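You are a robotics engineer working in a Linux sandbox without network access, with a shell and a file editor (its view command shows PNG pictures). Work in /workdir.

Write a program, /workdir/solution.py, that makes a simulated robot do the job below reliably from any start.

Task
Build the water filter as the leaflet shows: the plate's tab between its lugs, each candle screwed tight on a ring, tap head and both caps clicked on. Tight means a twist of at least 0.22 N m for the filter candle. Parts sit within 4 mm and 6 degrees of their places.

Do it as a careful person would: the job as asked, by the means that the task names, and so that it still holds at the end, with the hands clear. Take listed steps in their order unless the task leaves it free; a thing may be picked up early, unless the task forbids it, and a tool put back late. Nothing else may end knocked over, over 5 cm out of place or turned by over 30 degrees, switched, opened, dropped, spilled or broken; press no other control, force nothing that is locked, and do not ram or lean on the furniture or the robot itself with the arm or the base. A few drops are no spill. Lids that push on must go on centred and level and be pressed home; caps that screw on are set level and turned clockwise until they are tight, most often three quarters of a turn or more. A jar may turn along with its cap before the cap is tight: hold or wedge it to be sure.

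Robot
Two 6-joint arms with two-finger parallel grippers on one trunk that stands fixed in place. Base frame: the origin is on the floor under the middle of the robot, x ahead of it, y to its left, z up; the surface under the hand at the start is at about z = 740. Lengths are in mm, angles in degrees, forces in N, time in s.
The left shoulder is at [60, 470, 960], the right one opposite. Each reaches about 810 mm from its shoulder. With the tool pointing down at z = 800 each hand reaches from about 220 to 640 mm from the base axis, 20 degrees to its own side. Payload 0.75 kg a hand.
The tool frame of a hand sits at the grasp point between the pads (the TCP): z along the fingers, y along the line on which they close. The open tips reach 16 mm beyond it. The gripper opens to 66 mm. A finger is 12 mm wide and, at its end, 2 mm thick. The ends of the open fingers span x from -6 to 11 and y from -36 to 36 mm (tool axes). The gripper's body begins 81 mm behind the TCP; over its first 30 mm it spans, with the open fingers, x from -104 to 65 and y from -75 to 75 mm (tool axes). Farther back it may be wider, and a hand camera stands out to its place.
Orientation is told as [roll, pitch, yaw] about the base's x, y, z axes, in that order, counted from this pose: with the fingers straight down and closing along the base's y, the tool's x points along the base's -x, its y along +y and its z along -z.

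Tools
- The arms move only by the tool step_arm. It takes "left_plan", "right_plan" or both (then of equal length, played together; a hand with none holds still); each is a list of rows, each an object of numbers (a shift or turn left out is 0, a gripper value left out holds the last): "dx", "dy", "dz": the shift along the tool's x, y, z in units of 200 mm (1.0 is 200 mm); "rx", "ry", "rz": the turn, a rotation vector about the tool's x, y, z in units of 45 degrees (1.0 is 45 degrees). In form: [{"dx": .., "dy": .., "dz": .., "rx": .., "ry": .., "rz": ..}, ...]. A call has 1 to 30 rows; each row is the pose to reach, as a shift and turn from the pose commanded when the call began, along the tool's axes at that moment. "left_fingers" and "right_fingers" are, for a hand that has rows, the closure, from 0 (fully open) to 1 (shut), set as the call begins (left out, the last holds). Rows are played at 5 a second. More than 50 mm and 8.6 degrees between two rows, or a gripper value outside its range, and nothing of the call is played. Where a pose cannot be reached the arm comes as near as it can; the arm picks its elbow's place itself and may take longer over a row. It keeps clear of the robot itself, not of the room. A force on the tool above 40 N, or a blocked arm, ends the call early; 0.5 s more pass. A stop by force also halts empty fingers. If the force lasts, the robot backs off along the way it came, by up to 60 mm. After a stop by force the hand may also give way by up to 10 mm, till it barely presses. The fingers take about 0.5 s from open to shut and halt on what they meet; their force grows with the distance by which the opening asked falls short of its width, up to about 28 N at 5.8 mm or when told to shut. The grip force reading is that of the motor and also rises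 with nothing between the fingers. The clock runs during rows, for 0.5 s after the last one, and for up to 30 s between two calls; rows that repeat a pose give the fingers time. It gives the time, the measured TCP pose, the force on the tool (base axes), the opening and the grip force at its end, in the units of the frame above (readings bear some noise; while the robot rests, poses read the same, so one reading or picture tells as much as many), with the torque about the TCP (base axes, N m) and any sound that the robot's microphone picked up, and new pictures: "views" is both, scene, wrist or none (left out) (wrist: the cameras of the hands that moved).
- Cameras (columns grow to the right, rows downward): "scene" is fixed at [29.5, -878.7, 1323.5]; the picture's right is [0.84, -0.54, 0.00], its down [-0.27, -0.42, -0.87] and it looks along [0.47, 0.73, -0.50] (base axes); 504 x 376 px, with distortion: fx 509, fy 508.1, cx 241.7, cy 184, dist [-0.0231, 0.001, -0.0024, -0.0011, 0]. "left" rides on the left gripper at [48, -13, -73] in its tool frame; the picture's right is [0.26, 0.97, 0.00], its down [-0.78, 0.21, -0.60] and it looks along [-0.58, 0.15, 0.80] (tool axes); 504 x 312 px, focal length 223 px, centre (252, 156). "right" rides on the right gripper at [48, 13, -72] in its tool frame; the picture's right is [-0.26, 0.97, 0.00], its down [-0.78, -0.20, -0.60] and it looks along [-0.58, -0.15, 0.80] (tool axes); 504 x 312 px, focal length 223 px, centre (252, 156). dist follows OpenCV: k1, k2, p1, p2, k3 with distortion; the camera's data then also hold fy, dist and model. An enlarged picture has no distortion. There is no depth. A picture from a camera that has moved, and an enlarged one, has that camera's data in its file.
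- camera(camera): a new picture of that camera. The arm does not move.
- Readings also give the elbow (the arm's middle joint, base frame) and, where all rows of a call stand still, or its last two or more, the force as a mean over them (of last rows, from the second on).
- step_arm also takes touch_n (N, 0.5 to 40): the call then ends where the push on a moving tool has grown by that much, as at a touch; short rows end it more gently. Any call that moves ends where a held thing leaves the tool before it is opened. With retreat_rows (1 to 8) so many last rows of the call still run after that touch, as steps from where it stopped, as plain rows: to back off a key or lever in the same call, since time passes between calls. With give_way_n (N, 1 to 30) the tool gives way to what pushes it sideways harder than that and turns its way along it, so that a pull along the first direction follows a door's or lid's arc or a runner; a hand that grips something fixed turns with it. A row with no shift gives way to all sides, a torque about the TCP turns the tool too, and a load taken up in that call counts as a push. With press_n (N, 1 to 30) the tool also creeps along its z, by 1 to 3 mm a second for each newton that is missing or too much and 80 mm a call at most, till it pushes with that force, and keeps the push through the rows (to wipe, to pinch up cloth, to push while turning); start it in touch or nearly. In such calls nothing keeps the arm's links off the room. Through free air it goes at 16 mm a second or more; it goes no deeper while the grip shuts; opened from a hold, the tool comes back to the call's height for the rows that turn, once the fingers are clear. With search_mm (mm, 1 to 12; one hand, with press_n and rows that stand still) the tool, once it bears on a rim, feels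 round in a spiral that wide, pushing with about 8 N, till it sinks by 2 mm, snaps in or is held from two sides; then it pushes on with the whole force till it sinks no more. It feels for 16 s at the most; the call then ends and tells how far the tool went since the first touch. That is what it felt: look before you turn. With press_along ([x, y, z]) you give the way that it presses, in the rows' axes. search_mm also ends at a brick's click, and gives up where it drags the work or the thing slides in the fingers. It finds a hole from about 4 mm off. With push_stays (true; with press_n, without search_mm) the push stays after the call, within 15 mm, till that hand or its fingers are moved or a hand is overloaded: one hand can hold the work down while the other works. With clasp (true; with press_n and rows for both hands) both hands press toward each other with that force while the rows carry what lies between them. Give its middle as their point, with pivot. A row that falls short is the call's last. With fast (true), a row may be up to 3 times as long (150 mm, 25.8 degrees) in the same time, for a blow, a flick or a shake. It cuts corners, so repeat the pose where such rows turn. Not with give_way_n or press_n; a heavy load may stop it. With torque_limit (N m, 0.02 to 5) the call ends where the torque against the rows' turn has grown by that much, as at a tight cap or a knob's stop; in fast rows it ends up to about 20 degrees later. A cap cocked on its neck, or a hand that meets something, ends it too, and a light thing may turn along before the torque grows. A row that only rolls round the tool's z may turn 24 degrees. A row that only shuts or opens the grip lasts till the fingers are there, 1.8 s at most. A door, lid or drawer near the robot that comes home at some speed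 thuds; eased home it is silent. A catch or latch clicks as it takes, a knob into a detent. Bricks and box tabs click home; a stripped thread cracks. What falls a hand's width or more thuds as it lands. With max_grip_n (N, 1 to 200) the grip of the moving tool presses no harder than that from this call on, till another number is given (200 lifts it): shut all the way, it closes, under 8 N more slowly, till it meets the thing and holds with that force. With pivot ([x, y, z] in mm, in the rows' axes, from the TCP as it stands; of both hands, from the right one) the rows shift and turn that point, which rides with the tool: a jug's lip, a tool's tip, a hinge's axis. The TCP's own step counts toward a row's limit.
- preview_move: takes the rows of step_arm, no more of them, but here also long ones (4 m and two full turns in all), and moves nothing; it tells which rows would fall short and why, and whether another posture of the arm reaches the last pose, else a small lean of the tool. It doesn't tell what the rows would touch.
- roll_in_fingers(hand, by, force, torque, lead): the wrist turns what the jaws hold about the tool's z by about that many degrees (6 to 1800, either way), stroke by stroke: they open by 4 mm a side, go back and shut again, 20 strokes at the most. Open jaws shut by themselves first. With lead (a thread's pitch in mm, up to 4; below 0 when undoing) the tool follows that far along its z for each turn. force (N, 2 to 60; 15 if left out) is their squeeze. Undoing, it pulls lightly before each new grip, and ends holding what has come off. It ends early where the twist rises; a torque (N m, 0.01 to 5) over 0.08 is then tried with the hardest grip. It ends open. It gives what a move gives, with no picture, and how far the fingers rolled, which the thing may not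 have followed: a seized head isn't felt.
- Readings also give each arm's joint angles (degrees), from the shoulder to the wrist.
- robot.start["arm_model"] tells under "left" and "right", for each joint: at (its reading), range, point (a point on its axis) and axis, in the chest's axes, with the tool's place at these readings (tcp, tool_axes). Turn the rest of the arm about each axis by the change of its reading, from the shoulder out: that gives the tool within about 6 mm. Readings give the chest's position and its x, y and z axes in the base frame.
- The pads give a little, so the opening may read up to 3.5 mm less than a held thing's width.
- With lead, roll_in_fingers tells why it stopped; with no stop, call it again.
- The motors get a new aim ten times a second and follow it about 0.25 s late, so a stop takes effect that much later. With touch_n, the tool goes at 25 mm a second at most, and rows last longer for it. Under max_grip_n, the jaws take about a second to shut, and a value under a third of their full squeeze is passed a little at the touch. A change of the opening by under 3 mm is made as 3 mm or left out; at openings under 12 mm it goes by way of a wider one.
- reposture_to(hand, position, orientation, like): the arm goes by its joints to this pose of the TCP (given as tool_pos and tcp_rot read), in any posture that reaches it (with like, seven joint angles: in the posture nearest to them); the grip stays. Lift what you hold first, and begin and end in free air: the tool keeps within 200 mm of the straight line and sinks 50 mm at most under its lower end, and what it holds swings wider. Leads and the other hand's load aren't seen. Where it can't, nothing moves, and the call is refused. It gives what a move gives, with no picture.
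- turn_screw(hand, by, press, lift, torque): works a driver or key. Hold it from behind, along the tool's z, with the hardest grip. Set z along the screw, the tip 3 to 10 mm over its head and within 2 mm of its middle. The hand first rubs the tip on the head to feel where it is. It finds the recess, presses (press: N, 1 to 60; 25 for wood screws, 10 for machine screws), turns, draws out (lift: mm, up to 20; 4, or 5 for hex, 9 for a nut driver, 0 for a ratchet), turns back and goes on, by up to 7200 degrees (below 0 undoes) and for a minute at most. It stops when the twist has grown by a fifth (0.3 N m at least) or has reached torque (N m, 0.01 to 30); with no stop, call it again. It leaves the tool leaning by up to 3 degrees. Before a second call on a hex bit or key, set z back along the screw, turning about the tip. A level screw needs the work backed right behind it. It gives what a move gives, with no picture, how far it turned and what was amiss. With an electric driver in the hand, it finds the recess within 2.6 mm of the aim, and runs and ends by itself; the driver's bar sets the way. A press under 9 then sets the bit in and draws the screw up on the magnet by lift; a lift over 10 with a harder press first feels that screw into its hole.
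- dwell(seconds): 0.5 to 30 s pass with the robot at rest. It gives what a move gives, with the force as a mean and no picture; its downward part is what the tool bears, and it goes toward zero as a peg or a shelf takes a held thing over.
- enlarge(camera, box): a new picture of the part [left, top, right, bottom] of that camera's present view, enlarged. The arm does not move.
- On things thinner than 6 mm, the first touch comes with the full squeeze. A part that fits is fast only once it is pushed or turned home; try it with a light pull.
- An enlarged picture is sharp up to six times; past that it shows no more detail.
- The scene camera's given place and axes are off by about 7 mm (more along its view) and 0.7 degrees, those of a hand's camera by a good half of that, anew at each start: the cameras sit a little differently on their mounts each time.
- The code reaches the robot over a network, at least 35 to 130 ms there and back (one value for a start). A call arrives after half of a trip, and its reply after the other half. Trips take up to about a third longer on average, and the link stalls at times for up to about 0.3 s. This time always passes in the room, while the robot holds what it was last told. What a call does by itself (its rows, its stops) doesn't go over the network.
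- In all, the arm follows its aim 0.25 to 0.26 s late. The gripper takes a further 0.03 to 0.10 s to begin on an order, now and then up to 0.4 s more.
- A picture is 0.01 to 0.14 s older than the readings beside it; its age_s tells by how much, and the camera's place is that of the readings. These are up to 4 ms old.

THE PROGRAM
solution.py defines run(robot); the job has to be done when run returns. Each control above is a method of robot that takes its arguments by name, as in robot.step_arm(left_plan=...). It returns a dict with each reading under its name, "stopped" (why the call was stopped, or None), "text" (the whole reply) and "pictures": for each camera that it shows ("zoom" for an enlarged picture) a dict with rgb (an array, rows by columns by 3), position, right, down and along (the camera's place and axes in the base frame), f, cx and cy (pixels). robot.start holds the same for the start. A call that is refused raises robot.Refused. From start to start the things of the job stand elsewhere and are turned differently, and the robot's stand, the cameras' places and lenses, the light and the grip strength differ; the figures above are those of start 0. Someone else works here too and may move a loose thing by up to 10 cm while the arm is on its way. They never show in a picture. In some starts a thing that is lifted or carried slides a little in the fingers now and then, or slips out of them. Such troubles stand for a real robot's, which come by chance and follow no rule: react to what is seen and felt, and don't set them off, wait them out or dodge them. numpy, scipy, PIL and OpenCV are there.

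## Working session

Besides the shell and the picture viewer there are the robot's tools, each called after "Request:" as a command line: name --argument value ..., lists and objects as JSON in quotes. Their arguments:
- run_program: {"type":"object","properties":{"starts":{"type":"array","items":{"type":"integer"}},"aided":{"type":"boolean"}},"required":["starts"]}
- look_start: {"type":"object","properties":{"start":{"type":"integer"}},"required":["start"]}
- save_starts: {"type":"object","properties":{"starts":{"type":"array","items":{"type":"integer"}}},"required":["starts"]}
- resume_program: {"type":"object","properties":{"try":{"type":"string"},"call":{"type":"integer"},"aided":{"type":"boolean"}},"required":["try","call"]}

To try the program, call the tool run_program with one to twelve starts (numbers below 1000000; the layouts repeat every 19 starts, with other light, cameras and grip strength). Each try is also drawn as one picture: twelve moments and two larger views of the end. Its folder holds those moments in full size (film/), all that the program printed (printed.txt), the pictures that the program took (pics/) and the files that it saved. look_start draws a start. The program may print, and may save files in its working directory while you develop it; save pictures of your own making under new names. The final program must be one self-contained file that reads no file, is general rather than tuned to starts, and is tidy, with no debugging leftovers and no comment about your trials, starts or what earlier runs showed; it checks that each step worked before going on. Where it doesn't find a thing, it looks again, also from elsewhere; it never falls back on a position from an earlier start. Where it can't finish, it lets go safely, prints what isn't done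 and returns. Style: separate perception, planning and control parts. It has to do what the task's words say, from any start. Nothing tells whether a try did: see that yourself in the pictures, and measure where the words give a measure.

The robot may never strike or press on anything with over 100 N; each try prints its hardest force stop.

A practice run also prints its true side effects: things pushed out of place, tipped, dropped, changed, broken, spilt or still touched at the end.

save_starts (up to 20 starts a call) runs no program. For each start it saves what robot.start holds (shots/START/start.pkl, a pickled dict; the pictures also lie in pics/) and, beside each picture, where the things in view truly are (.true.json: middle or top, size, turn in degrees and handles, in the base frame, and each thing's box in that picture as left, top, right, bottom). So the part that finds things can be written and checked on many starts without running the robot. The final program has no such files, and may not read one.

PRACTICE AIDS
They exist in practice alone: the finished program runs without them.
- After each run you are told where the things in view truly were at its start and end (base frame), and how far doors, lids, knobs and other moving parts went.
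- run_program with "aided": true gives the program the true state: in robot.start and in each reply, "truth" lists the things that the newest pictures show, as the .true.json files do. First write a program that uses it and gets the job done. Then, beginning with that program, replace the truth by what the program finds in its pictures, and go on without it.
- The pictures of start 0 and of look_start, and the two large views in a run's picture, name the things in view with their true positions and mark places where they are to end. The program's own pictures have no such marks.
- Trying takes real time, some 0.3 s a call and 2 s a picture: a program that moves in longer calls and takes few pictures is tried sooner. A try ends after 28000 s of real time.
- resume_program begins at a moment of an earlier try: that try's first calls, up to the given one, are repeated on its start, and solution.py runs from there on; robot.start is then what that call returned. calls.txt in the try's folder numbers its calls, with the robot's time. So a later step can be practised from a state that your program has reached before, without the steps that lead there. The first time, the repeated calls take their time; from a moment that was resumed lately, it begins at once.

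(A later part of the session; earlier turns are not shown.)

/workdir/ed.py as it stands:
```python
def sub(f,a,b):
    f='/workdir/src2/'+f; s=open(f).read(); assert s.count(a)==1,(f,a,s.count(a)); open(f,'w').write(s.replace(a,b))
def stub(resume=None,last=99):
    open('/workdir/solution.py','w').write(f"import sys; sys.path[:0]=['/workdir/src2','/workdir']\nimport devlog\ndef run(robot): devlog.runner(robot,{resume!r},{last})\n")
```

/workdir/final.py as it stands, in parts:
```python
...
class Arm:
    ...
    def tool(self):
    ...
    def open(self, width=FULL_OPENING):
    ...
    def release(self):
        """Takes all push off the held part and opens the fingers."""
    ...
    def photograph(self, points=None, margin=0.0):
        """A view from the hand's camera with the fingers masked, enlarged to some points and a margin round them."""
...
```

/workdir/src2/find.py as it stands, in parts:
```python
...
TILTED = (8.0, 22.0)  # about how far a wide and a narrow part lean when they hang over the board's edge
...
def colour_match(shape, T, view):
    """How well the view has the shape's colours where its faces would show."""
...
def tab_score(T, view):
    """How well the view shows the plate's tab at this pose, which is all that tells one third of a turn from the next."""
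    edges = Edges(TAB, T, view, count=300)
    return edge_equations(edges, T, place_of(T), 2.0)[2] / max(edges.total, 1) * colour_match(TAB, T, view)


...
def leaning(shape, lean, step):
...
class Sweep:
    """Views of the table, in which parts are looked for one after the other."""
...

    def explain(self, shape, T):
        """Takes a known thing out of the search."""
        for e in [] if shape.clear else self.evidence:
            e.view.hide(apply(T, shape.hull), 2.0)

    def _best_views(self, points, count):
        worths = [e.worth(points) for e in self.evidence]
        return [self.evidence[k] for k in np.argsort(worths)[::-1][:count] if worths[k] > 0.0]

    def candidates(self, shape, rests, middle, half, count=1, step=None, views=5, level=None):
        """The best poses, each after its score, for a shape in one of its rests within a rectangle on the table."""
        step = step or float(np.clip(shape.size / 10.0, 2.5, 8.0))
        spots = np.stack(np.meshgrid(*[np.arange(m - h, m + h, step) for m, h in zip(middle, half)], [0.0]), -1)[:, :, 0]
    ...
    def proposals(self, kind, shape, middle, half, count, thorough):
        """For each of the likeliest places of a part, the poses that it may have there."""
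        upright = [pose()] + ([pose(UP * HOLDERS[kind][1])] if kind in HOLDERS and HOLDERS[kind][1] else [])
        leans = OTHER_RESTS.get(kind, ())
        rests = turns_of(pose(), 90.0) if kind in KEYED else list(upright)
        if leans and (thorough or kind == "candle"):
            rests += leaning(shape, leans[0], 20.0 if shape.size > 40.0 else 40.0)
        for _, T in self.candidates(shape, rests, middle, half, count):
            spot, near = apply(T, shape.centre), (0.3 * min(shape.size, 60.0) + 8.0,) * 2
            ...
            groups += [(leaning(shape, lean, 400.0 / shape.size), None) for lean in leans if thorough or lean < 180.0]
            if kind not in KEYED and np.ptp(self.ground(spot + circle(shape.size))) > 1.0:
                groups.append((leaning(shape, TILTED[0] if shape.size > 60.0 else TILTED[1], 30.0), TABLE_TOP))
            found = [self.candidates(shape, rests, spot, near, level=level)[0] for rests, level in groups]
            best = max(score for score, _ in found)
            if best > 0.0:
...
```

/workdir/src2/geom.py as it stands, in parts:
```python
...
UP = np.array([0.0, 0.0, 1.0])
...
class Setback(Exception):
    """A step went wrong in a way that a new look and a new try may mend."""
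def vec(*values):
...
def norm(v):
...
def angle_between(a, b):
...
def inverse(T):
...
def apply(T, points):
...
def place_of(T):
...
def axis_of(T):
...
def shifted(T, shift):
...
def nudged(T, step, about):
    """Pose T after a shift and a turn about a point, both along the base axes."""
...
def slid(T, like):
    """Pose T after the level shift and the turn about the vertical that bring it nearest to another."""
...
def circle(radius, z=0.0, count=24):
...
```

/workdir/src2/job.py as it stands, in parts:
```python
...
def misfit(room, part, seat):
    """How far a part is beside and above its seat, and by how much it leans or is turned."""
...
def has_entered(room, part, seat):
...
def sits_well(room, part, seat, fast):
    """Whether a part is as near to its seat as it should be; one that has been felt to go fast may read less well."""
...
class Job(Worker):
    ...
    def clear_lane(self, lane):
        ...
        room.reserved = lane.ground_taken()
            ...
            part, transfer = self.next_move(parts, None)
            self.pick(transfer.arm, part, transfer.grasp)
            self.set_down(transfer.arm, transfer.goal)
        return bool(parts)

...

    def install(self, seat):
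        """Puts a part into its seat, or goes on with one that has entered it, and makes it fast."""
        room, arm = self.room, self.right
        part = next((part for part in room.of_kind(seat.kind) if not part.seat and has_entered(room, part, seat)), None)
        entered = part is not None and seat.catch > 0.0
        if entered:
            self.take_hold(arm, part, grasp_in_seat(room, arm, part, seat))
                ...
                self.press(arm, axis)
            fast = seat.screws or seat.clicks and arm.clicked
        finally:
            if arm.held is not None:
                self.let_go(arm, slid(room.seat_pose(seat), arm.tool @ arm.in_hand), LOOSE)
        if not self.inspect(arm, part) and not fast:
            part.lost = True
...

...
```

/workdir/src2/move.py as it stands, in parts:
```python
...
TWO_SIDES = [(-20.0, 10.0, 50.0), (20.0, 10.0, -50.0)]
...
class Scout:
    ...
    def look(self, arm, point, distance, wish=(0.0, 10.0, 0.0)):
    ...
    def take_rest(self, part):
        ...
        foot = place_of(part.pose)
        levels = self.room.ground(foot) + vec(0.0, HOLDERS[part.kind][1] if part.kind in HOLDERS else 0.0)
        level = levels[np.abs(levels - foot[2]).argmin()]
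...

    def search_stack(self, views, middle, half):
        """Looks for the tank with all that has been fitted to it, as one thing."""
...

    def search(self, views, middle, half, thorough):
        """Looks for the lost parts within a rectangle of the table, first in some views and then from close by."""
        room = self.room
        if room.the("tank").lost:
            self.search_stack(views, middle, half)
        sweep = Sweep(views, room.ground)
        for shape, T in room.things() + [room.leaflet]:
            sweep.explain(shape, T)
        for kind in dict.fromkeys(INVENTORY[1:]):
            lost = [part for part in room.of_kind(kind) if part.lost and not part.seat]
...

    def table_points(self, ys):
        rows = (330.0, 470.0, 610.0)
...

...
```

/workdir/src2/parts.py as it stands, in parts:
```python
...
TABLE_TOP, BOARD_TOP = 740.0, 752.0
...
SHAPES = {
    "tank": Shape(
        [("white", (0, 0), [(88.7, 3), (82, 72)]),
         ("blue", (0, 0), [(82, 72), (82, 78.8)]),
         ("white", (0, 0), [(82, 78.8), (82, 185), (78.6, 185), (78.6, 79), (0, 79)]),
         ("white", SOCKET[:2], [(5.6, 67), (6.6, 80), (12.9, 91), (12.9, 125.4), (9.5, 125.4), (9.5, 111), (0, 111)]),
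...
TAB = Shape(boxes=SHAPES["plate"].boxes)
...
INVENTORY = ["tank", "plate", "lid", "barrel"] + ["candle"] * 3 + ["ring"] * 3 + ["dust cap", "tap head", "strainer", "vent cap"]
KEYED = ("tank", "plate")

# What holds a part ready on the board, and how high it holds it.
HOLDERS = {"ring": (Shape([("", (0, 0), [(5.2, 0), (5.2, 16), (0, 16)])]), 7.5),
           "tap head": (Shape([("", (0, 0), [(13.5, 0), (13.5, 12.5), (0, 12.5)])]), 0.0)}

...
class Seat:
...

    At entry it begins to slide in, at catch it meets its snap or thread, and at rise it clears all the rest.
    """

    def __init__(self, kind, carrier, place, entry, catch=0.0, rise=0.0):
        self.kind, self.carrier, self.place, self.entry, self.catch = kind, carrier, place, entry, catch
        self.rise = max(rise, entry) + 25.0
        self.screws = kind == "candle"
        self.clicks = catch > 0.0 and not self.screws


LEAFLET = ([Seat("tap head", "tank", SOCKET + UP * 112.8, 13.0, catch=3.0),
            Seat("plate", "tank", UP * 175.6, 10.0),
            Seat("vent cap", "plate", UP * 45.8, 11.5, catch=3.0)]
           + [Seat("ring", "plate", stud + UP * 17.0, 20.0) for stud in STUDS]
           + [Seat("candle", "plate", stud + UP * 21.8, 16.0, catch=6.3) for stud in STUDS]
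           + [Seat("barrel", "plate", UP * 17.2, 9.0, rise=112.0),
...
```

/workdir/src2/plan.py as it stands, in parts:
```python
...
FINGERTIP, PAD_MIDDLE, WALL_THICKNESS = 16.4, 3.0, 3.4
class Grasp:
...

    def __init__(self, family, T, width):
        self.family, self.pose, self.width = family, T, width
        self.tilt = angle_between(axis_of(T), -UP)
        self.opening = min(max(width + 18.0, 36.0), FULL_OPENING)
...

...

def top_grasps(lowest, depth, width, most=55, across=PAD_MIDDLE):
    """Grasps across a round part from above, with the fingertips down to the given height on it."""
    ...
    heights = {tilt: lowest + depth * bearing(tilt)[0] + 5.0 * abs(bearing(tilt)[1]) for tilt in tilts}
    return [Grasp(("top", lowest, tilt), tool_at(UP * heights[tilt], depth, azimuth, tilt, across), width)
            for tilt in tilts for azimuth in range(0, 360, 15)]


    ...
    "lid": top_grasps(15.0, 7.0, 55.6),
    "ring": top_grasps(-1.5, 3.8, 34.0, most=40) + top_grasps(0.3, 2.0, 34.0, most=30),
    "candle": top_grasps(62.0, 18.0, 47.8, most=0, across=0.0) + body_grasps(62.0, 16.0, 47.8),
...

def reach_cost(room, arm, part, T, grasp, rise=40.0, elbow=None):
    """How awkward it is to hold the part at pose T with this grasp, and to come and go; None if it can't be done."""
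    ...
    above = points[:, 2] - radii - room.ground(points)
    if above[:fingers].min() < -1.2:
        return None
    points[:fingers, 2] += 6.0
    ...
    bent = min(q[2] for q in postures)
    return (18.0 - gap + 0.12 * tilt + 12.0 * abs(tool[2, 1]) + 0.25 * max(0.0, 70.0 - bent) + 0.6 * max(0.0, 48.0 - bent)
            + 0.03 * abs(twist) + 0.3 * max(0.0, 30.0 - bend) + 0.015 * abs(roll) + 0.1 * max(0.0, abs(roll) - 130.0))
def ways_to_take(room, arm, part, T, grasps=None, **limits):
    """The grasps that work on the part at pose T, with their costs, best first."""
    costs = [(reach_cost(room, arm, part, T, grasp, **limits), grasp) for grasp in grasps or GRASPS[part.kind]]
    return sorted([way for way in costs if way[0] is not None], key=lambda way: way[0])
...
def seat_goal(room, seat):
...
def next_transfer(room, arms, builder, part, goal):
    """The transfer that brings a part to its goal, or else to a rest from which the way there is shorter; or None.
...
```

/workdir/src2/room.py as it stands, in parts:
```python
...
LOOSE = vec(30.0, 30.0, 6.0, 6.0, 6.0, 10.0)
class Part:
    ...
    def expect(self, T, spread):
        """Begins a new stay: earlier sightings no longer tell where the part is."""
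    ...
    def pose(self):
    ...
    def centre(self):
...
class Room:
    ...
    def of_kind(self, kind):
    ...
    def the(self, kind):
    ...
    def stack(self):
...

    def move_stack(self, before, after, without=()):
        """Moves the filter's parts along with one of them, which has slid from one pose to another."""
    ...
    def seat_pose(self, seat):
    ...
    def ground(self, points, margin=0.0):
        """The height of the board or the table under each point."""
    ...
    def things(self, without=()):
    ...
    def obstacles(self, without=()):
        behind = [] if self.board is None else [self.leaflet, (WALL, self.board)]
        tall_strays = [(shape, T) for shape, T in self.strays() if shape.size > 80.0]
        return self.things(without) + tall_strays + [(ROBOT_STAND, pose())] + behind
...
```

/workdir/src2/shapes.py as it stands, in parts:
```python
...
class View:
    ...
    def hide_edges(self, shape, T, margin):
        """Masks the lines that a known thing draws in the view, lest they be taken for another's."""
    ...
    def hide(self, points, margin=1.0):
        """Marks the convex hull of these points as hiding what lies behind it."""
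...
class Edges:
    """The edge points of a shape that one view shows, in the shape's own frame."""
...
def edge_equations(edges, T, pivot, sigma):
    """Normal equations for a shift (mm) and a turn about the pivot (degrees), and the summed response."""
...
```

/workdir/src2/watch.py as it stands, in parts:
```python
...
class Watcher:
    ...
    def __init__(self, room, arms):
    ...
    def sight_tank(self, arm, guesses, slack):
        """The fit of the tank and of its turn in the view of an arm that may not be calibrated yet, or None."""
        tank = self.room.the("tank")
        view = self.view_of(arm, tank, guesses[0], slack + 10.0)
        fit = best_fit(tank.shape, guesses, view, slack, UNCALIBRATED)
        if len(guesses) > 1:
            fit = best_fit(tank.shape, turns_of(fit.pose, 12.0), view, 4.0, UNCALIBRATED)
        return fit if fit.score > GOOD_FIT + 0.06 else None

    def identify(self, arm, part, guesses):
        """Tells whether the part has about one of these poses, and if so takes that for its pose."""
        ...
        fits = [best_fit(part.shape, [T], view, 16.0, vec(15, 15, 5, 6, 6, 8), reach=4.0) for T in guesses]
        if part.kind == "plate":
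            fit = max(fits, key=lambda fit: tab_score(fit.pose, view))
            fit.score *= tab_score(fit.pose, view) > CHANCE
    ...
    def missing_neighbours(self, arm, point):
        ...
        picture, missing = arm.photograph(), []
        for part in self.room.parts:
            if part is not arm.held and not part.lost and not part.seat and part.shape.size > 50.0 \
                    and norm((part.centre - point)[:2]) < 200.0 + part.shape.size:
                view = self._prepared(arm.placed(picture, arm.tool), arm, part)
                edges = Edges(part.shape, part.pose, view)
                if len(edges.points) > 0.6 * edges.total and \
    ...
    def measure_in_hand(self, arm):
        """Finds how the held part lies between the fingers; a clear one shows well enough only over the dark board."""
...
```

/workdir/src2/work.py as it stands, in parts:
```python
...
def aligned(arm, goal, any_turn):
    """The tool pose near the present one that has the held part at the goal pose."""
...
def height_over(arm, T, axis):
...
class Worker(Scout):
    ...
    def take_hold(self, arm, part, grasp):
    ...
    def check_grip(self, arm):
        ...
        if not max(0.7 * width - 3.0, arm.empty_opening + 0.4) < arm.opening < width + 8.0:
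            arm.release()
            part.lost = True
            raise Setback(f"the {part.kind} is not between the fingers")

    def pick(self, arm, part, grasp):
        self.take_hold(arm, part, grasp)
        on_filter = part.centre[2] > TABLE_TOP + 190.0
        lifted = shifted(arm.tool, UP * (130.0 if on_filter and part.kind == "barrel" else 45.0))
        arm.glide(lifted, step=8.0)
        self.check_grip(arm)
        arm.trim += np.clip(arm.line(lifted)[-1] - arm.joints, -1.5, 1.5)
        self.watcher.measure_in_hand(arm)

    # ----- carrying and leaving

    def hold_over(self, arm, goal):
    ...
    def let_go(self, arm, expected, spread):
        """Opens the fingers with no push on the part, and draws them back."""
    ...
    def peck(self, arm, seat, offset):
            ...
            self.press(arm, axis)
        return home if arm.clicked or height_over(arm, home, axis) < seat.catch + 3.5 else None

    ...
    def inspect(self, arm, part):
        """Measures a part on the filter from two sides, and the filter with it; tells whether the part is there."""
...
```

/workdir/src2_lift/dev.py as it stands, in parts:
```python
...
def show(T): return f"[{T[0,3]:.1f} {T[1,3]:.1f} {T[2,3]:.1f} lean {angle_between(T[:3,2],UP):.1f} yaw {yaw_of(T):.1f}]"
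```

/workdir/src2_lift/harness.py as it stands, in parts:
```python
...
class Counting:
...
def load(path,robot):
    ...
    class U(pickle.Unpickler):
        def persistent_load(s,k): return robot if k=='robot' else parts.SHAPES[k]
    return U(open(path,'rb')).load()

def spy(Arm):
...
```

```bash
cd /workdir; cat > /tmp/e1.py <<'EOF'
from ed import *
# tab
sub('find.py','''    edges = Edges(TAB, T, view, count=300)
    return edge_equations(edges, T, place_of(T), 2.0)[2] / max(edges.total, 1) * colour_match(TAB, T, view)
''','''    view = copy.copy(view)
    view.blockers = view.blockers + [(SHAPES["plate"], T)]
    edges = Edges(TAB, T, view, count=300)
    return edge_equations(edges, T, place_of(T), 2.0)[2] / max(edges.total, 1) * colour_match(TAB, T, view)
''')
sub('watch.py','''        if part.kind == "plate":
            here, *elsewhere''','''        if part.kind == "plate" and slack > 15.0:
            here, *elsewhere''')
# deck
sub('parts.py','''KEYED = ("tank", "plate")
''','''KEYED = ("tank", "plate")

# The height of the level top that a part offers to things that drop onto the filter.
DECKS = {"plate": 17.2, "lid": 13.0}
''')
sub('parts.py','''        self.rise = max(rise, entry) + 25.0
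''','''        self.rise = max(rise, entry) + 25.0
        self.inside = catch + 3.5 if entry < 18.0 else 10.0
''')
sub('parts.py','''    At entry it begins to slide in, at catch it meets its snap or thread, and at rise it clears all the rest.
''','''    At rise it clears all the rest, at entry it begins to slide in, below inside it cannot go astray any more,
    and at catch it meets its snap or thread.
''')
sub('work.py','''height_over(arm, home, axis) < seat.catch + 3.5 else None''','''height_over(arm, home, axis) < seat.inside else None''')
sub('room.py','''    def move_stack(self''','''    def open_seat(self):
        """The seat that is to be filled next."""
        return next(seat for seat in LEAFLET if all(part.seat is not seat for part in self.parts))

    def deck(self, points):
        """The height of the filter's top under each point; beyond its rim, the rim's."""
        datum = self.datum()
        beyond = np.linalg.norm((points - place_of(datum.pose))[..., :2], axis=-1) > 83.0
        return datum.pose[2, 3] + DECKS[datum.kind] + 8.5 * beyond

    def support(self, point):
        """The height of what a thing would come to rest on if it dropped from a point."""
        datum = self.datum()
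        over_filter = datum.kind in DECKS and norm((point - place_of(datum.pose))[:2]) < 83.0
        return float(self.deck(point) if over_filter else self.ground(point))

    def move_stack(self''')
sub('find.py','''    def explain(self, shape, T):
        """Takes a known thing out of the search."""
        for e in [] if shape.clear else self.evidence:
            e.view.hide(apply(T, shape.hull), 2.0)
''','''    def explain(self, shape, T):
        """Takes a known thing out of the search."""
        for e in [] if shape.clear else self.evidence:
            e.view.hide(apply(T, shape.hull), 2.0)

    def explain_edges(self, things):
        """Takes only the edges of some things out of the search, as a part may lie on them or close by."""
        for e in self.evidence:
            e.view.blockers = things
            for shape, T in things:
                e.view.hide_edges(shape, T, 1.5)
''')
sub('find.py','''            if kind not in KEYED and np.ptp(self.ground(spot + circle(shape.size))) > 1.0:
                groups.append((leaning(shape, TILTED[0] if shape.size > 60.0 else TILTED[1], 30.0), TABLE_TOP))
''','''            levels = self.ground(spot + circle(shape.size))
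            if kind not in KEYED and np.ptp(levels) > 1.0:
                groups.append((leaning(shape, TILTED[0] if shape.size > 60.0 else TILTED[1], 30.0), levels.min()))
''')
sub('move.py','''        levels = self.room.ground(foot) + vec(''','''        levels = self.room.support(foot) + vec(''')
sub('move.py','''    def search(self, views, middle, half, thorough):
        """Looks for the lost parts within a rectangle of the table, first in some views and then from close by."""
        room = self.room
        if room.the("tank").lost:
            self.search_stack(views, middle, half)
        sweep = Sweep(views, room.ground)
        for shape, T in room.things() + [room.leaflet]:
            sweep.explain(shape, T)
''','''    def search(self, views, middle, half, thorough, ground=None):
        """Looks for the lost parts within a rectangle, first in some views and then from close by."""
        room = self.room
        if room.the("tank").lost:
            self.search_stack(views, middle, half)
        sweep, open_to_view = Sweep(views, ground or room.ground), room.stack() if thorough else []
        sweep.explain_edges([(part.shape, part.pose) for part in open_to_view if not part.lost])
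        for shape, T in room.things(open_to_view) + [room.leaflet]:
            sweep.explain(shape, T)
''')
sub('move.py','''    def table_points(self''','''    def search_filter(self, part):
        """Looks for a part that may have dropped into its seat or onto the filter's top."""
        room, seat, datum = self.room, self.room.open_seat(), self.room.datum()
        if seat.kind == part.kind and self.identify(part, [shifted(room.seat_pose(seat), UP * seat.catch)]):
            return
        if datum.kind in DECKS and part.shape.size < 80.0:
            middle, views = apply(datum.pose, UP * DECKS[datum.kind]), []
            for wish in TWO_SIDES + [(0.0, 0.0, 0.0)]:
                self.look(self.right, middle, 280.0, wish)
                views.append(self.right.photograph())
            self.search(views, middle, (80.0, 80.0), True, room.deck)

    def table_points(self''')
sub('move.py','''        for part in self.room.parts:
            if part.lost and not part.seat and part.centre[:2].any():
                middle = vec(*part.centre[:2], BOARD_TOP)
                self.search(self.sweep(middle + circle(90.0, count=4)), middle, (170.0, 170.0), True)
''','''        tank = self.room.the("tank")
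        for part in [part for part in self.room.parts if not part.seat and part.centre[:2].any()]:
            middle = vec(*part.centre[:2], BOARD_TOP)
            if part.lost and not tank.lost and norm((middle - tank.centre)[:2]) < 180.0:
                self.search_filter(part)
            if part.lost:
                self.search(self.sweep(middle + circle(90.0, count=4)), middle, (170.0, 170.0), True)
''')
sub('work.py','''            arm.release()
            part.lost = True
            raise Setback(f"the {part.kind} is not between the fingers")
''','''            arm.release()
            self.lose(part, arm.tool @ arm.in_hand)
            raise Setback(f"the {part.kind} is not between the fingers")

    def lose(self, part, T):
        """Counts a part that has left the hand at pose T as lost, somewhere about the place below."""
        foot = apply(T, part.shape.skin)[:, 2].min()
        part.expect(shifted(T, -UP * max(foot - self.room.support(place_of(T)), 0.0)), LOOSE)
        part.lost = True
''')
sub('work.py','''    def pick(self, arm, part, grasp):
        self.take_hold(arm, part, grasp)
        on_filter = part.centre[2] > TABLE_TOP + 190.0
        lifted = shifted(arm.tool, UP * (130.0 if on_filter and part.kind == "barrel" else 45.0))
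''','''    def pick(self, arm, part, grasp, rise=0.0):
        self.take_hold(arm, part, grasp)
        lifted = shifted(arm.tool, UP * max(rise, 45.0))
''')
sub('job.py','''            self.pick(transfer.arm, part, transfer.grasp)
            if transfer.goal is goal:''','''            self.pick(transfer.arm, part, transfer.grasp, seat.rise if misfit(room, part, seat)[0] < 60.0 else 0.0)
            if transfer.goal is goal:''')
sub('work.py','''        self.watcher.measure_in_hand(arm)
        home = aligned(arm, nudged(goal''','''        self.watcher.measure_in_hand(arm)
        if angle_between(axis_of(arm.in_hand), axis_of(inverse(arm.grasp.pose))) > 18.0:
            raise Setback(f"the {seat.kind} has turned between the fingers")
        home = aligned(arm, nudged(goal''')
# grasps
sub('plan.py','''    def __init__(self, family, T, width):
        self.family, self.pose, self.width = family, T, width
''','''    def __init__(self, family, T, width, penalty=0.0):
        self.family, self.pose, self.width, self.penalty = family, T, width, penalty
''')
sub('plan.py','''def top_grasps(lowest, depth, width, most=55, across=PAD_MIDDLE):''','''def top_grasps(lowest, depth, width, most=55, across=PAD_MIDDLE, penalty=0.0):''')
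sub('plan.py','''depth, azimuth, tilt, across), width)
''','''depth, azimuth, tilt, across), width, penalty)
''')
sub('plan.py','''top_grasps(0.3, 2.0, 34.0, most=30),''','''top_grasps(0.3, 2.0, 34.0, most=30, penalty=3.0),''')
sub('plan.py','''    return (18.0 - gap + 0.12 * tilt''','''    return (grasp.penalty + 18.0 - gap + 0.12 * tilt''')
sub('job.py','''    def install(self, seat):
        """Puts a part into its seat, or goes on with one that has entered it, and makes it fast."""
        room, arm = self.room, self.right
        part = next((part for part in room.of_kind(seat.kind) if not part.seat and has_entered(room, part, seat)), None)
        entered = part is not None and seat.catch > 0.0
        if entered:''','''    def fit(self, part, seat):
        """Puts a part into its seat, or goes on with one that has entered it; returns it and whether it went fast."""
        room, arm = self.room, self.right
        entered = part is not None and seat.catch > 0.0
        if entered:''')
sub('job.py','''            fast = seat.screws or seat.clicks and arm.clicked
        finally:
            if arm.held is not None:
                self.let_go(arm, slid(room.seat_pose(seat), arm.tool @ arm.in_hand), LOOSE)
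        if not self.inspect(arm, part) and not fast:''','''            return part, seat.screws or seat.clicks and arm.clicked
        finally:
            if arm.held is not None:
                self.let_go(arm, slid(room.seat_pose(seat), arm.tool @ arm.in_hand), LOOSE)

    def install(self, seat):
        """Fills a seat, and makes sure that the part sits well in it."""
        room, fast = self.room, False
        part = next((part for part in room.of_kind(seat.kind) if not part.seat and has_entered(room, part, seat)), None)
        if part is None or seat.catch > 0.0 or not sits_well(room, part, seat, fast):
            part, fast = self.fit(part, seat)
        if not self.inspect(self.right, part) and not fast:''')
EOF
python3 /tmp/e1.py; head -14 src2/geom.py; cat build.py
```

```text
"""Builds the gravity water filter shown on the leaflet."""

import contextlib
import functools
import itertools

import cv2
import numpy as np
from scipy.spatial.transform import Rotation

# =============================================================================
# Geometry. Lengths are in mm, angles in degrees, poses are 4x4 matrices.
# =============================================================================

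"""Joins src2 into one file."""
import re,sys
ORDER='geom shapes parts fing find calib kin arm room plan haul watch move work job'.split()
out=[];extra=[]
for m in ORDER:
    s=open(f'/workdir/src2/{m}.py').read()
    s=re.sub(r'^from \w+ import \*\n','',s,flags=re.M)
    if m!='geom':
        extra+=re.findall(r'^(?:from|import) .*\n',s,flags=re.M); s=re.sub(r'^(?:from|import) .*\n','',s,flags=re.M)
    out.append(s.strip('\n'))
text='\n\n\n'.join(out)+'\n'
text=text.replace('from scipy.spatial.transform',''.join(sorted(set(extra)))+'from scipy.spatial.transform',1)
open(sys.argv[1] if len(sys.argv)>1 else '/workdir/final.py','w').write(text)
```

```bash
cd /workdir; cat > /tmp/e2.py <<'EOF'
from ed import *
sub('geom.py','import contextlib\n','import contextlib\nimport copy\n')
sub('room.py','if shape.size > 80.0]','if shape.size > 50.0]')
sub('harness.py','''    return U(open(path,'rb')).load()
''','''    job=U(open(path,'rb')).load()
    for p in job.room.parts:
        if p.seat: p.seat=next(s for s in parts.LEAFLET if s.kind==p.seat.kind and abs(s.place-p.seat.place).max()<1)
    return job
''')
stub(None,99)
EOF
python3 /tmp/e2.py; cat > /tmp/t1.py <<'EOF'
import sys; sys.path[:0]=['/workdir/src2','/workdir']
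from job import *
from dev import *
import harness
job=harness.load('/workdir/runs/046_start20/fail_570.pkl',None)
room=job.room; arm=job.right
print(room.open_seat().kind, room.support(place_of(arm.tool)), room.support(vec(400,0,900)))
ring=arm.held; job.lose(ring,arm.tool@arm.in_hand); print(show(ring.pose)); arm.held=None
ring.lost=False
for xy in [(373,-630),(400,-640),(420,-680)]:
    ring.expect(pose([*xy,room.support(vec(*xy,0))]),LOOSE)
    t=time.time(); r=next_transfer(room,job.arms,arm,ring,seat_goal(room,room.open_seat())); print(xy,show(room.the('plate').pose), r and (r.cost,r.grasp.family,show(r.goal.pose)),time.time()-t)
job=harness.load('/workdir/runs/046_start25/ck07_499.pkl',None); room=job.room
for ring in room.of_kind('ring'):
  for seat in LEAFLET[3:6]:
    r=next_transfer(room,job.arms,job.right,ring,seat_goal(room,seat)); print(show(ring.pose),r and (r.cost,r.grasp.family,show(r.goal.pose)))
EOF
python3 /tmp/t1.py
```

```text
ring 932.7575037611545 752.0
[355.7 -653.7 932.9 lean 0.6 yaw -57.9]
(373, -630) [399.8 -660.8 915.6 lean 0.1 yaw 107.6] (np.float64(29.457501950364815), ('top', -1.5, 0), '[354.9 -650.9 932.6 lean 0.1 yaw 107.6]') 1.448289155960083
(400, -640) [399.8 -660.8 915.6 lean 0.1 yaw 107.6] (np.float64(28.927517566647275), ('top', -1.5, 0), '[354.9 -650.9 932.6 lean 0.1 yaw 107.6]') 1.5909960269927979
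(420, -680) [399.8 -660.8 915.6 lean 0.1 yaw 107.6] (np.float64(28.08432806282666), ('top', -1.5, 0), '[354.9 -650.9 932.6 lean 0.1 yaw 107.6]') 1.5812628269195557
[386.4 -48.2 759.1 lean 0.0 yaw 0.3] (np.float64(15.345332012774362), ('top', -1.5, 0), '[469.3 -465.7 932.0 lean 0.2 yaw -57.5]')
[386.4 -48.2 759.1 lean 0.0 yaw 0.3] (np.float64(15.731816603134881), ('top', -1.5, 0), '[398.7 -428.9 932.2 lean 0.2 yaw -57.5]')
[386.4 -48.2 759.1 lean 0.0 yaw 0.3] (np.float64(15.912802517950462), ('top', -1.5, 0), '[402.1 -508.5 932.1 lean 0.2 yaw -57.5]')
[381.2 -188.2 759.0 lean 0.0 yaw 0.3] (np.float64(18.592720616000186), ('top', -1.5, -20), '[469.3 -465.7 932.0 lean 0.2 yaw -57.5]')
[381.2 -188.2 759.0 lean 0.0 yaw 0.3] (np.float64(18.62338826580609), ('top', -1.5, -20), '[398.7 -428.9 932.2 lean 0.2 yaw -57.5]')
[381.2 -188.2 759.0 lean 0.0 yaw 0.3] (np.float64(18.65812095627454), ('top', -1.5, -20), '[402.1 -508.5 932.1 lean 0.2 yaw -57.5]')
[384.0 -118.3 759.1 lean 0.0 yaw 0.0] (np.float64(14.145191020189058), ('top', -1.5, 0), '[469.3 -465.7 932.0 lean 0.2 yaw -57.5]')
[384.0 -118.3 759.1 lean 0.0 yaw 0.0] (np.float64(14.531675610549577), ('top', -1.5, 0), '[398.7 -428.9 932.2 lean 0.2 yaw -57.5]')
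[384.0 -118.3 759.1 lean 0.0 yaw 0.0] (np.float64(14.712661525365158), ('top', -1.5, 0), '[402.1 -508.5 932.1 lean 0.2 yaw -57.5]')
```

```bash
cd /workdir; cat > /tmp/e2.py <<'EOF'
from ed import *
sub('plan.py','def reach_cost(room, arm, part, T, grasp, rise=40.0, elbow=None):','def reach_cost(room, arm, part, T, grasp, rise=40.0, elbow=None, deck=0.0):')
sub('plan.py','''    if above[:fingers].min() < -1.2:
''','''    if min(above[:fingers].min(), (points[:fingers, 2] - radii[:fingers]).min() - deck) < -1.2:
''')
sub('plan.py','''    costs = [(reach_cost(room, arm, part, T, grasp, **limits), grasp) for''','''    deck = room.support(place_of(T))
    deck *= deck > BOARD_TOP
    costs = [(reach_cost(room, arm, part, T, grasp, deck=deck, **limits), grasp) for''')
EOF
python3 /tmp/e2.py; python3 /tmp/t1.py | head -5; cat src2/haul.py
```

```text
ring 932.7575037611545 752.0
[355.7 -653.7 932.9 lean 0.6 yaw -57.9]
(373, -630) [399.8 -660.8 915.6 lean 0.1 yaw 107.6] (np.float64(30.819598429635853), ('top', -1.5, -10), '[354.9 -650.9 932.6 lean 0.1 yaw 107.6]') 6.716982364654541
(400, -640) [399.8 -660.8 915.6 lean 0.1 yaw 107.6] (np.float64(30.345608174506868), ('top', -1.5, -10), '[354.9 -650.9 932.6 lean 0.1 yaw 107.6]') 6.586166858673096
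(420, -680) [399.8 -660.8 915.6 lean 0.1 yaw 107.6] (np.float64(29.55818728585263), ('top', -1.5, -10), '[354.9 -650.9 932.6 lean 0.1 yaw 107.6]') 1.3287367820739746
from plan import *
from scipy.ndimage import gaussian_filter1d
from scipy.sparse import csgraph, csr_matrix

# =============================================================================
# Planning: sliding the tank, which is too heavy to carry, to where one arm can reach all over it
# =============================================================================

TANK_RADIUS, TRAY = 89.0, (vec(80.0, -39.0), vec(164.5, 39.0))
LANE_GRID = np.arange(-120.0, 111.0, 10.0), np.arange(-720.0, 201.0, 10.0), np.arange(0.0, 360.0, 7.5)
LEAST_ELBOW = 42.0


def footprint_gap(points):
    """How far points in the tank's frame are from the ground that it covers."""
    to_tray = np.linalg.norm(points - np.clip(points, *TRAY), axis=-1)
    return np.minimum(np.linalg.norm(points, axis=-1) - TANK_RADIUS, to_tray)


def site_cost(room, arm, T):
    """How awkward it would be to build on the tank at this pose; infinite unless it stands wholly on the table."""
    middle, socket = span(arm, apply(T, [np.zeros(3), SOCKET]))
    on_table = room.on_board(apply(T, SHAPES["tank"].hull))[:, 1].max() < -BOARD_HALF[1] - 4.0
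    backed = room.on_board(apply(T, SOCKET))[0] > -BOARD_HALF[0] - 20.0
    return abs(middle - 375.0) + max(abs(socket - 380.0) - 70.0, 0.0) if on_table and backed else np.inf


def is_building_site(room, arm, tank):
    return tank.lean < 1.5 and site_cost(room, arm, tank.pose) < 55.0


class Lane:
    """The cheapest way for the tank to a building site, round what is fixed and through few loose parts."""

    def __init__(self, room, builder, arms):
        self.room, self.tank = room, room.the("tank")
        x, y, yaw = np.meshgrid(*LANE_GRID, indexing="ij")
        self.states = np.stack([x, y, yaw], -1).reshape(-1, 3)
        spots = apply(room.board, self.states * [1.0, 1.0, 0.0])
        toll = 1.0 + np.maximum(np.min([span(arm, spots) for arm in arms], axis=0) - 670.0, 0.0) / 15.0
        held = [part for part in room.parts if any(norm((place_of(stay.pose) - part.centre)[:2]) < 8.0 for _, stay in room.holders)]
        self.loose = [part for part in room.parts if part is not self.tank and part not in held]
        gaps = self._gaps(room.things([self.tank, *self.loose]) + [room.leaflet], self.states)
        toll += 2.0 * ramp(gaps, 32.0, 8.0) ** 2 + 30.0 * ramp(gaps, 8.0, 0.0)
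        for part in self.loose:
            toll += ramp(self._gaps([(part.shape, part.pose)], self.states), 30.0, 12.0) * (0.8 + 3.0 * (part.kind in KEYED))
        self.path = self._cheapest(toll, builder, np.abs(span(builder, spots) - 375.0) < 30.0)

    def _gaps(self, things, states):
        """For each state (x, y and turn in the board's frame) how far the tank is from the nearest thing."""
        gaps = np.full(len(states), 60.0)
        for shape, T in things:
            outline = outline_of(shape, inverse(self.room.board) @ T)
            near = np.nonzero((np.abs(states[:, :2] - outline.mean(0)) < np.ptp(outline, axis=0) / 2 + 230.0).all(1))[0]
            cosine, sine = np.cos(np.radians(states[near, 2])), np.sin(np.radians(states[near, 2]))
            for point in np.vstack([outline, outline.mean(0)]):
                dx, dy = (point - states[near, :2]).T
                gaps[near] = np.minimum(gaps[near], footprint_gap(np.c_[cosine * dx + sine * dy, cosine * dy - sine * dx]))
        return gaps

    def _cheapest(self, toll, builder, in_reach):
        number = np.arange(len(toll)).reshape([len(axis) for axis in LANE_GRID])
        here, there, costs = [], [], []
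        for step in [step for step in itertools.product((-1, 0, 1), repeat=3) if step > (0, 0, 0)]:
            a, b = number.ravel(), np.roll(number, step, (0, 1, 2)).ravel()
            joined_up = np.abs(self.states[a, :2] - self.states[b, :2]).max(1) < 15.0
            here, there = here + [a[joined_up]], there + [b[joined_up]]
            length = norm(step[:2]) + 1.0 * abs(step[2]) if any(step[:2]) else 3.0
            costs.append(5.0 * length * (toll[here[-1]] + toll[there[-1]]))
        graph = csr_matrix((np.concatenate(costs), (np.concatenate(here), np.concatenate(there))), (len(toll),) * 2)
        T = inverse(self.room.board) @ self.tank.pose
        start = np.r_[T[:2, 3], yaw_of(T)]
        first = np.argmin(np.linalg.norm(self.states[:, :2] - start[:2], axis=1) + np.abs(wrap(self.states[:, 2] - start[2])))
        totals, previous = csgraph.dijkstra(graph, False, first, return_predecessors=True)
        ends = np.nonzero(in_reach & (self.states[:, 1] < -BOARD_HALF[1] - TANK_RADIUS))[0]
        totals = totals[ends] + 40.0 * toll[ends]
        best = np.inf, None
        for k in np.argsort(totals):
            if totals[k] < best[0]:
                extra = site_cost(self.room, builder, shifted(self.pose_at(self.states[ends[k]]), [0.0, 14.0, 0.0]))
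                best = min(best, (totals[k] + 4.0 * extra + 1000.0 * (extra > 30.0), ends[k]), key=lambda end: end[0])
        if best[1] is None:
            raise Setback("there is no place to build the filter")
        way = [best[1]]
        while previous[way[-1]] >= 0:
            way.append(previous[way[-1]])
        path = np.vstack([start, self.states[way[-2::-1]]])
        path[:, 2] = np.degrees(np.unwrap(np.radians(path[:, 2])))
        return np.vstack([gaussian_filter1d(path, 1.3, axis=0, mode="nearest")[1:-1], path[-1]])

    def pose_at(self, state):
        """The tank's pose in a state, at the height at which it stands now."""
        return slid(pose(UP * self.room.ground(place_of(self.tank.pose), 40.0)),
                    self.room.board @ pose([*state[:2], 0.0], rot_z(state[2])))

    def blockers(self):
        """The loose parts that are in the way."""
        return [part for part in self.loose if self._gaps([(part.shape, part.pose)], self.path).min() < 12.0]

    def ground_taken(self):
        return [(self.tank.shape, self.pose_at(state)) for state in [*self.path[:-1:4], self.path[-1]]]

    def on_step(self, T):
        """Whether the tank would hang over the board's edge at this pose."""
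        ys = self.room.on_board(apply(T, self.tank.shape.hull))[:, 1]
        return self.room.on_board(place_of(T))[1] < 45.0 - BOARD_HALF[1] and ys.max() > -BOARD_HALF[1] - 4.0

    def _stretch(self, arm, grasp, poses):
        """The cost of each step for as long as the arm can go along with this grasp."""
        before, q, costs = self.tank.pose, posture(arm, self.tank.pose @ grasp.pose), []
        for T in poses:
            last, q = q, posture(arm, T @ grasp.pose)
            if q is None or q[2] < LEAST_ELBOW or np.abs(q - last).max() > 20.0:
                break
            pull, lever = unit(place_of(T) - place_of(before)), unit((T[:3, :3] @ place_of(grasp.pose)) * [1.0, 1.0, 0.0])
            costs.append(5.0 * (1.0 - pull @ lever) + 8.0 * norm(np.cross(pull, lever)) + 0.3 * max(0.0, 60.0 - q[2]))
            before = T
        return costs

    def next_drag(self, arms):
        """The arm, the grasp and the tank's poses for the best first stretch of the lane."""
        room, tank, best = self.room, self.tank, (np.inf, None)
        poses = [self.pose_at(state) for state in self.path]
        for arm in arms:
            for cost, grasp in ways_to_take(room, arm, tank, tank.pose, rise=0.0, elbow=LEAST_ELBOW):
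                steps = self._stretch(arm, grasp, poses[:14 if grasp.tilt > 40.0 else 40])
                options = [(0.5 * cost + np.mean(steps[:n]) + 200.0 / n * (n < len(poses)) + 30.0 * self.on_step(poses[n - 1]), n)
                           for n in range(min(3, len(poses)), len(steps) + 1)]
                for total, n in sorted(options):
                    if total < best[0] and reach_cost(room, arm, tank, poses[n - 1], grasp, 0.0, LEAST_ELBOW - 6.0) is not None:
                        best = total, (arm, grasp, poses[:n])
        if best[1] is None:
            raise Setback("no arm can slide the tank from where it is")
        return best[1]
```

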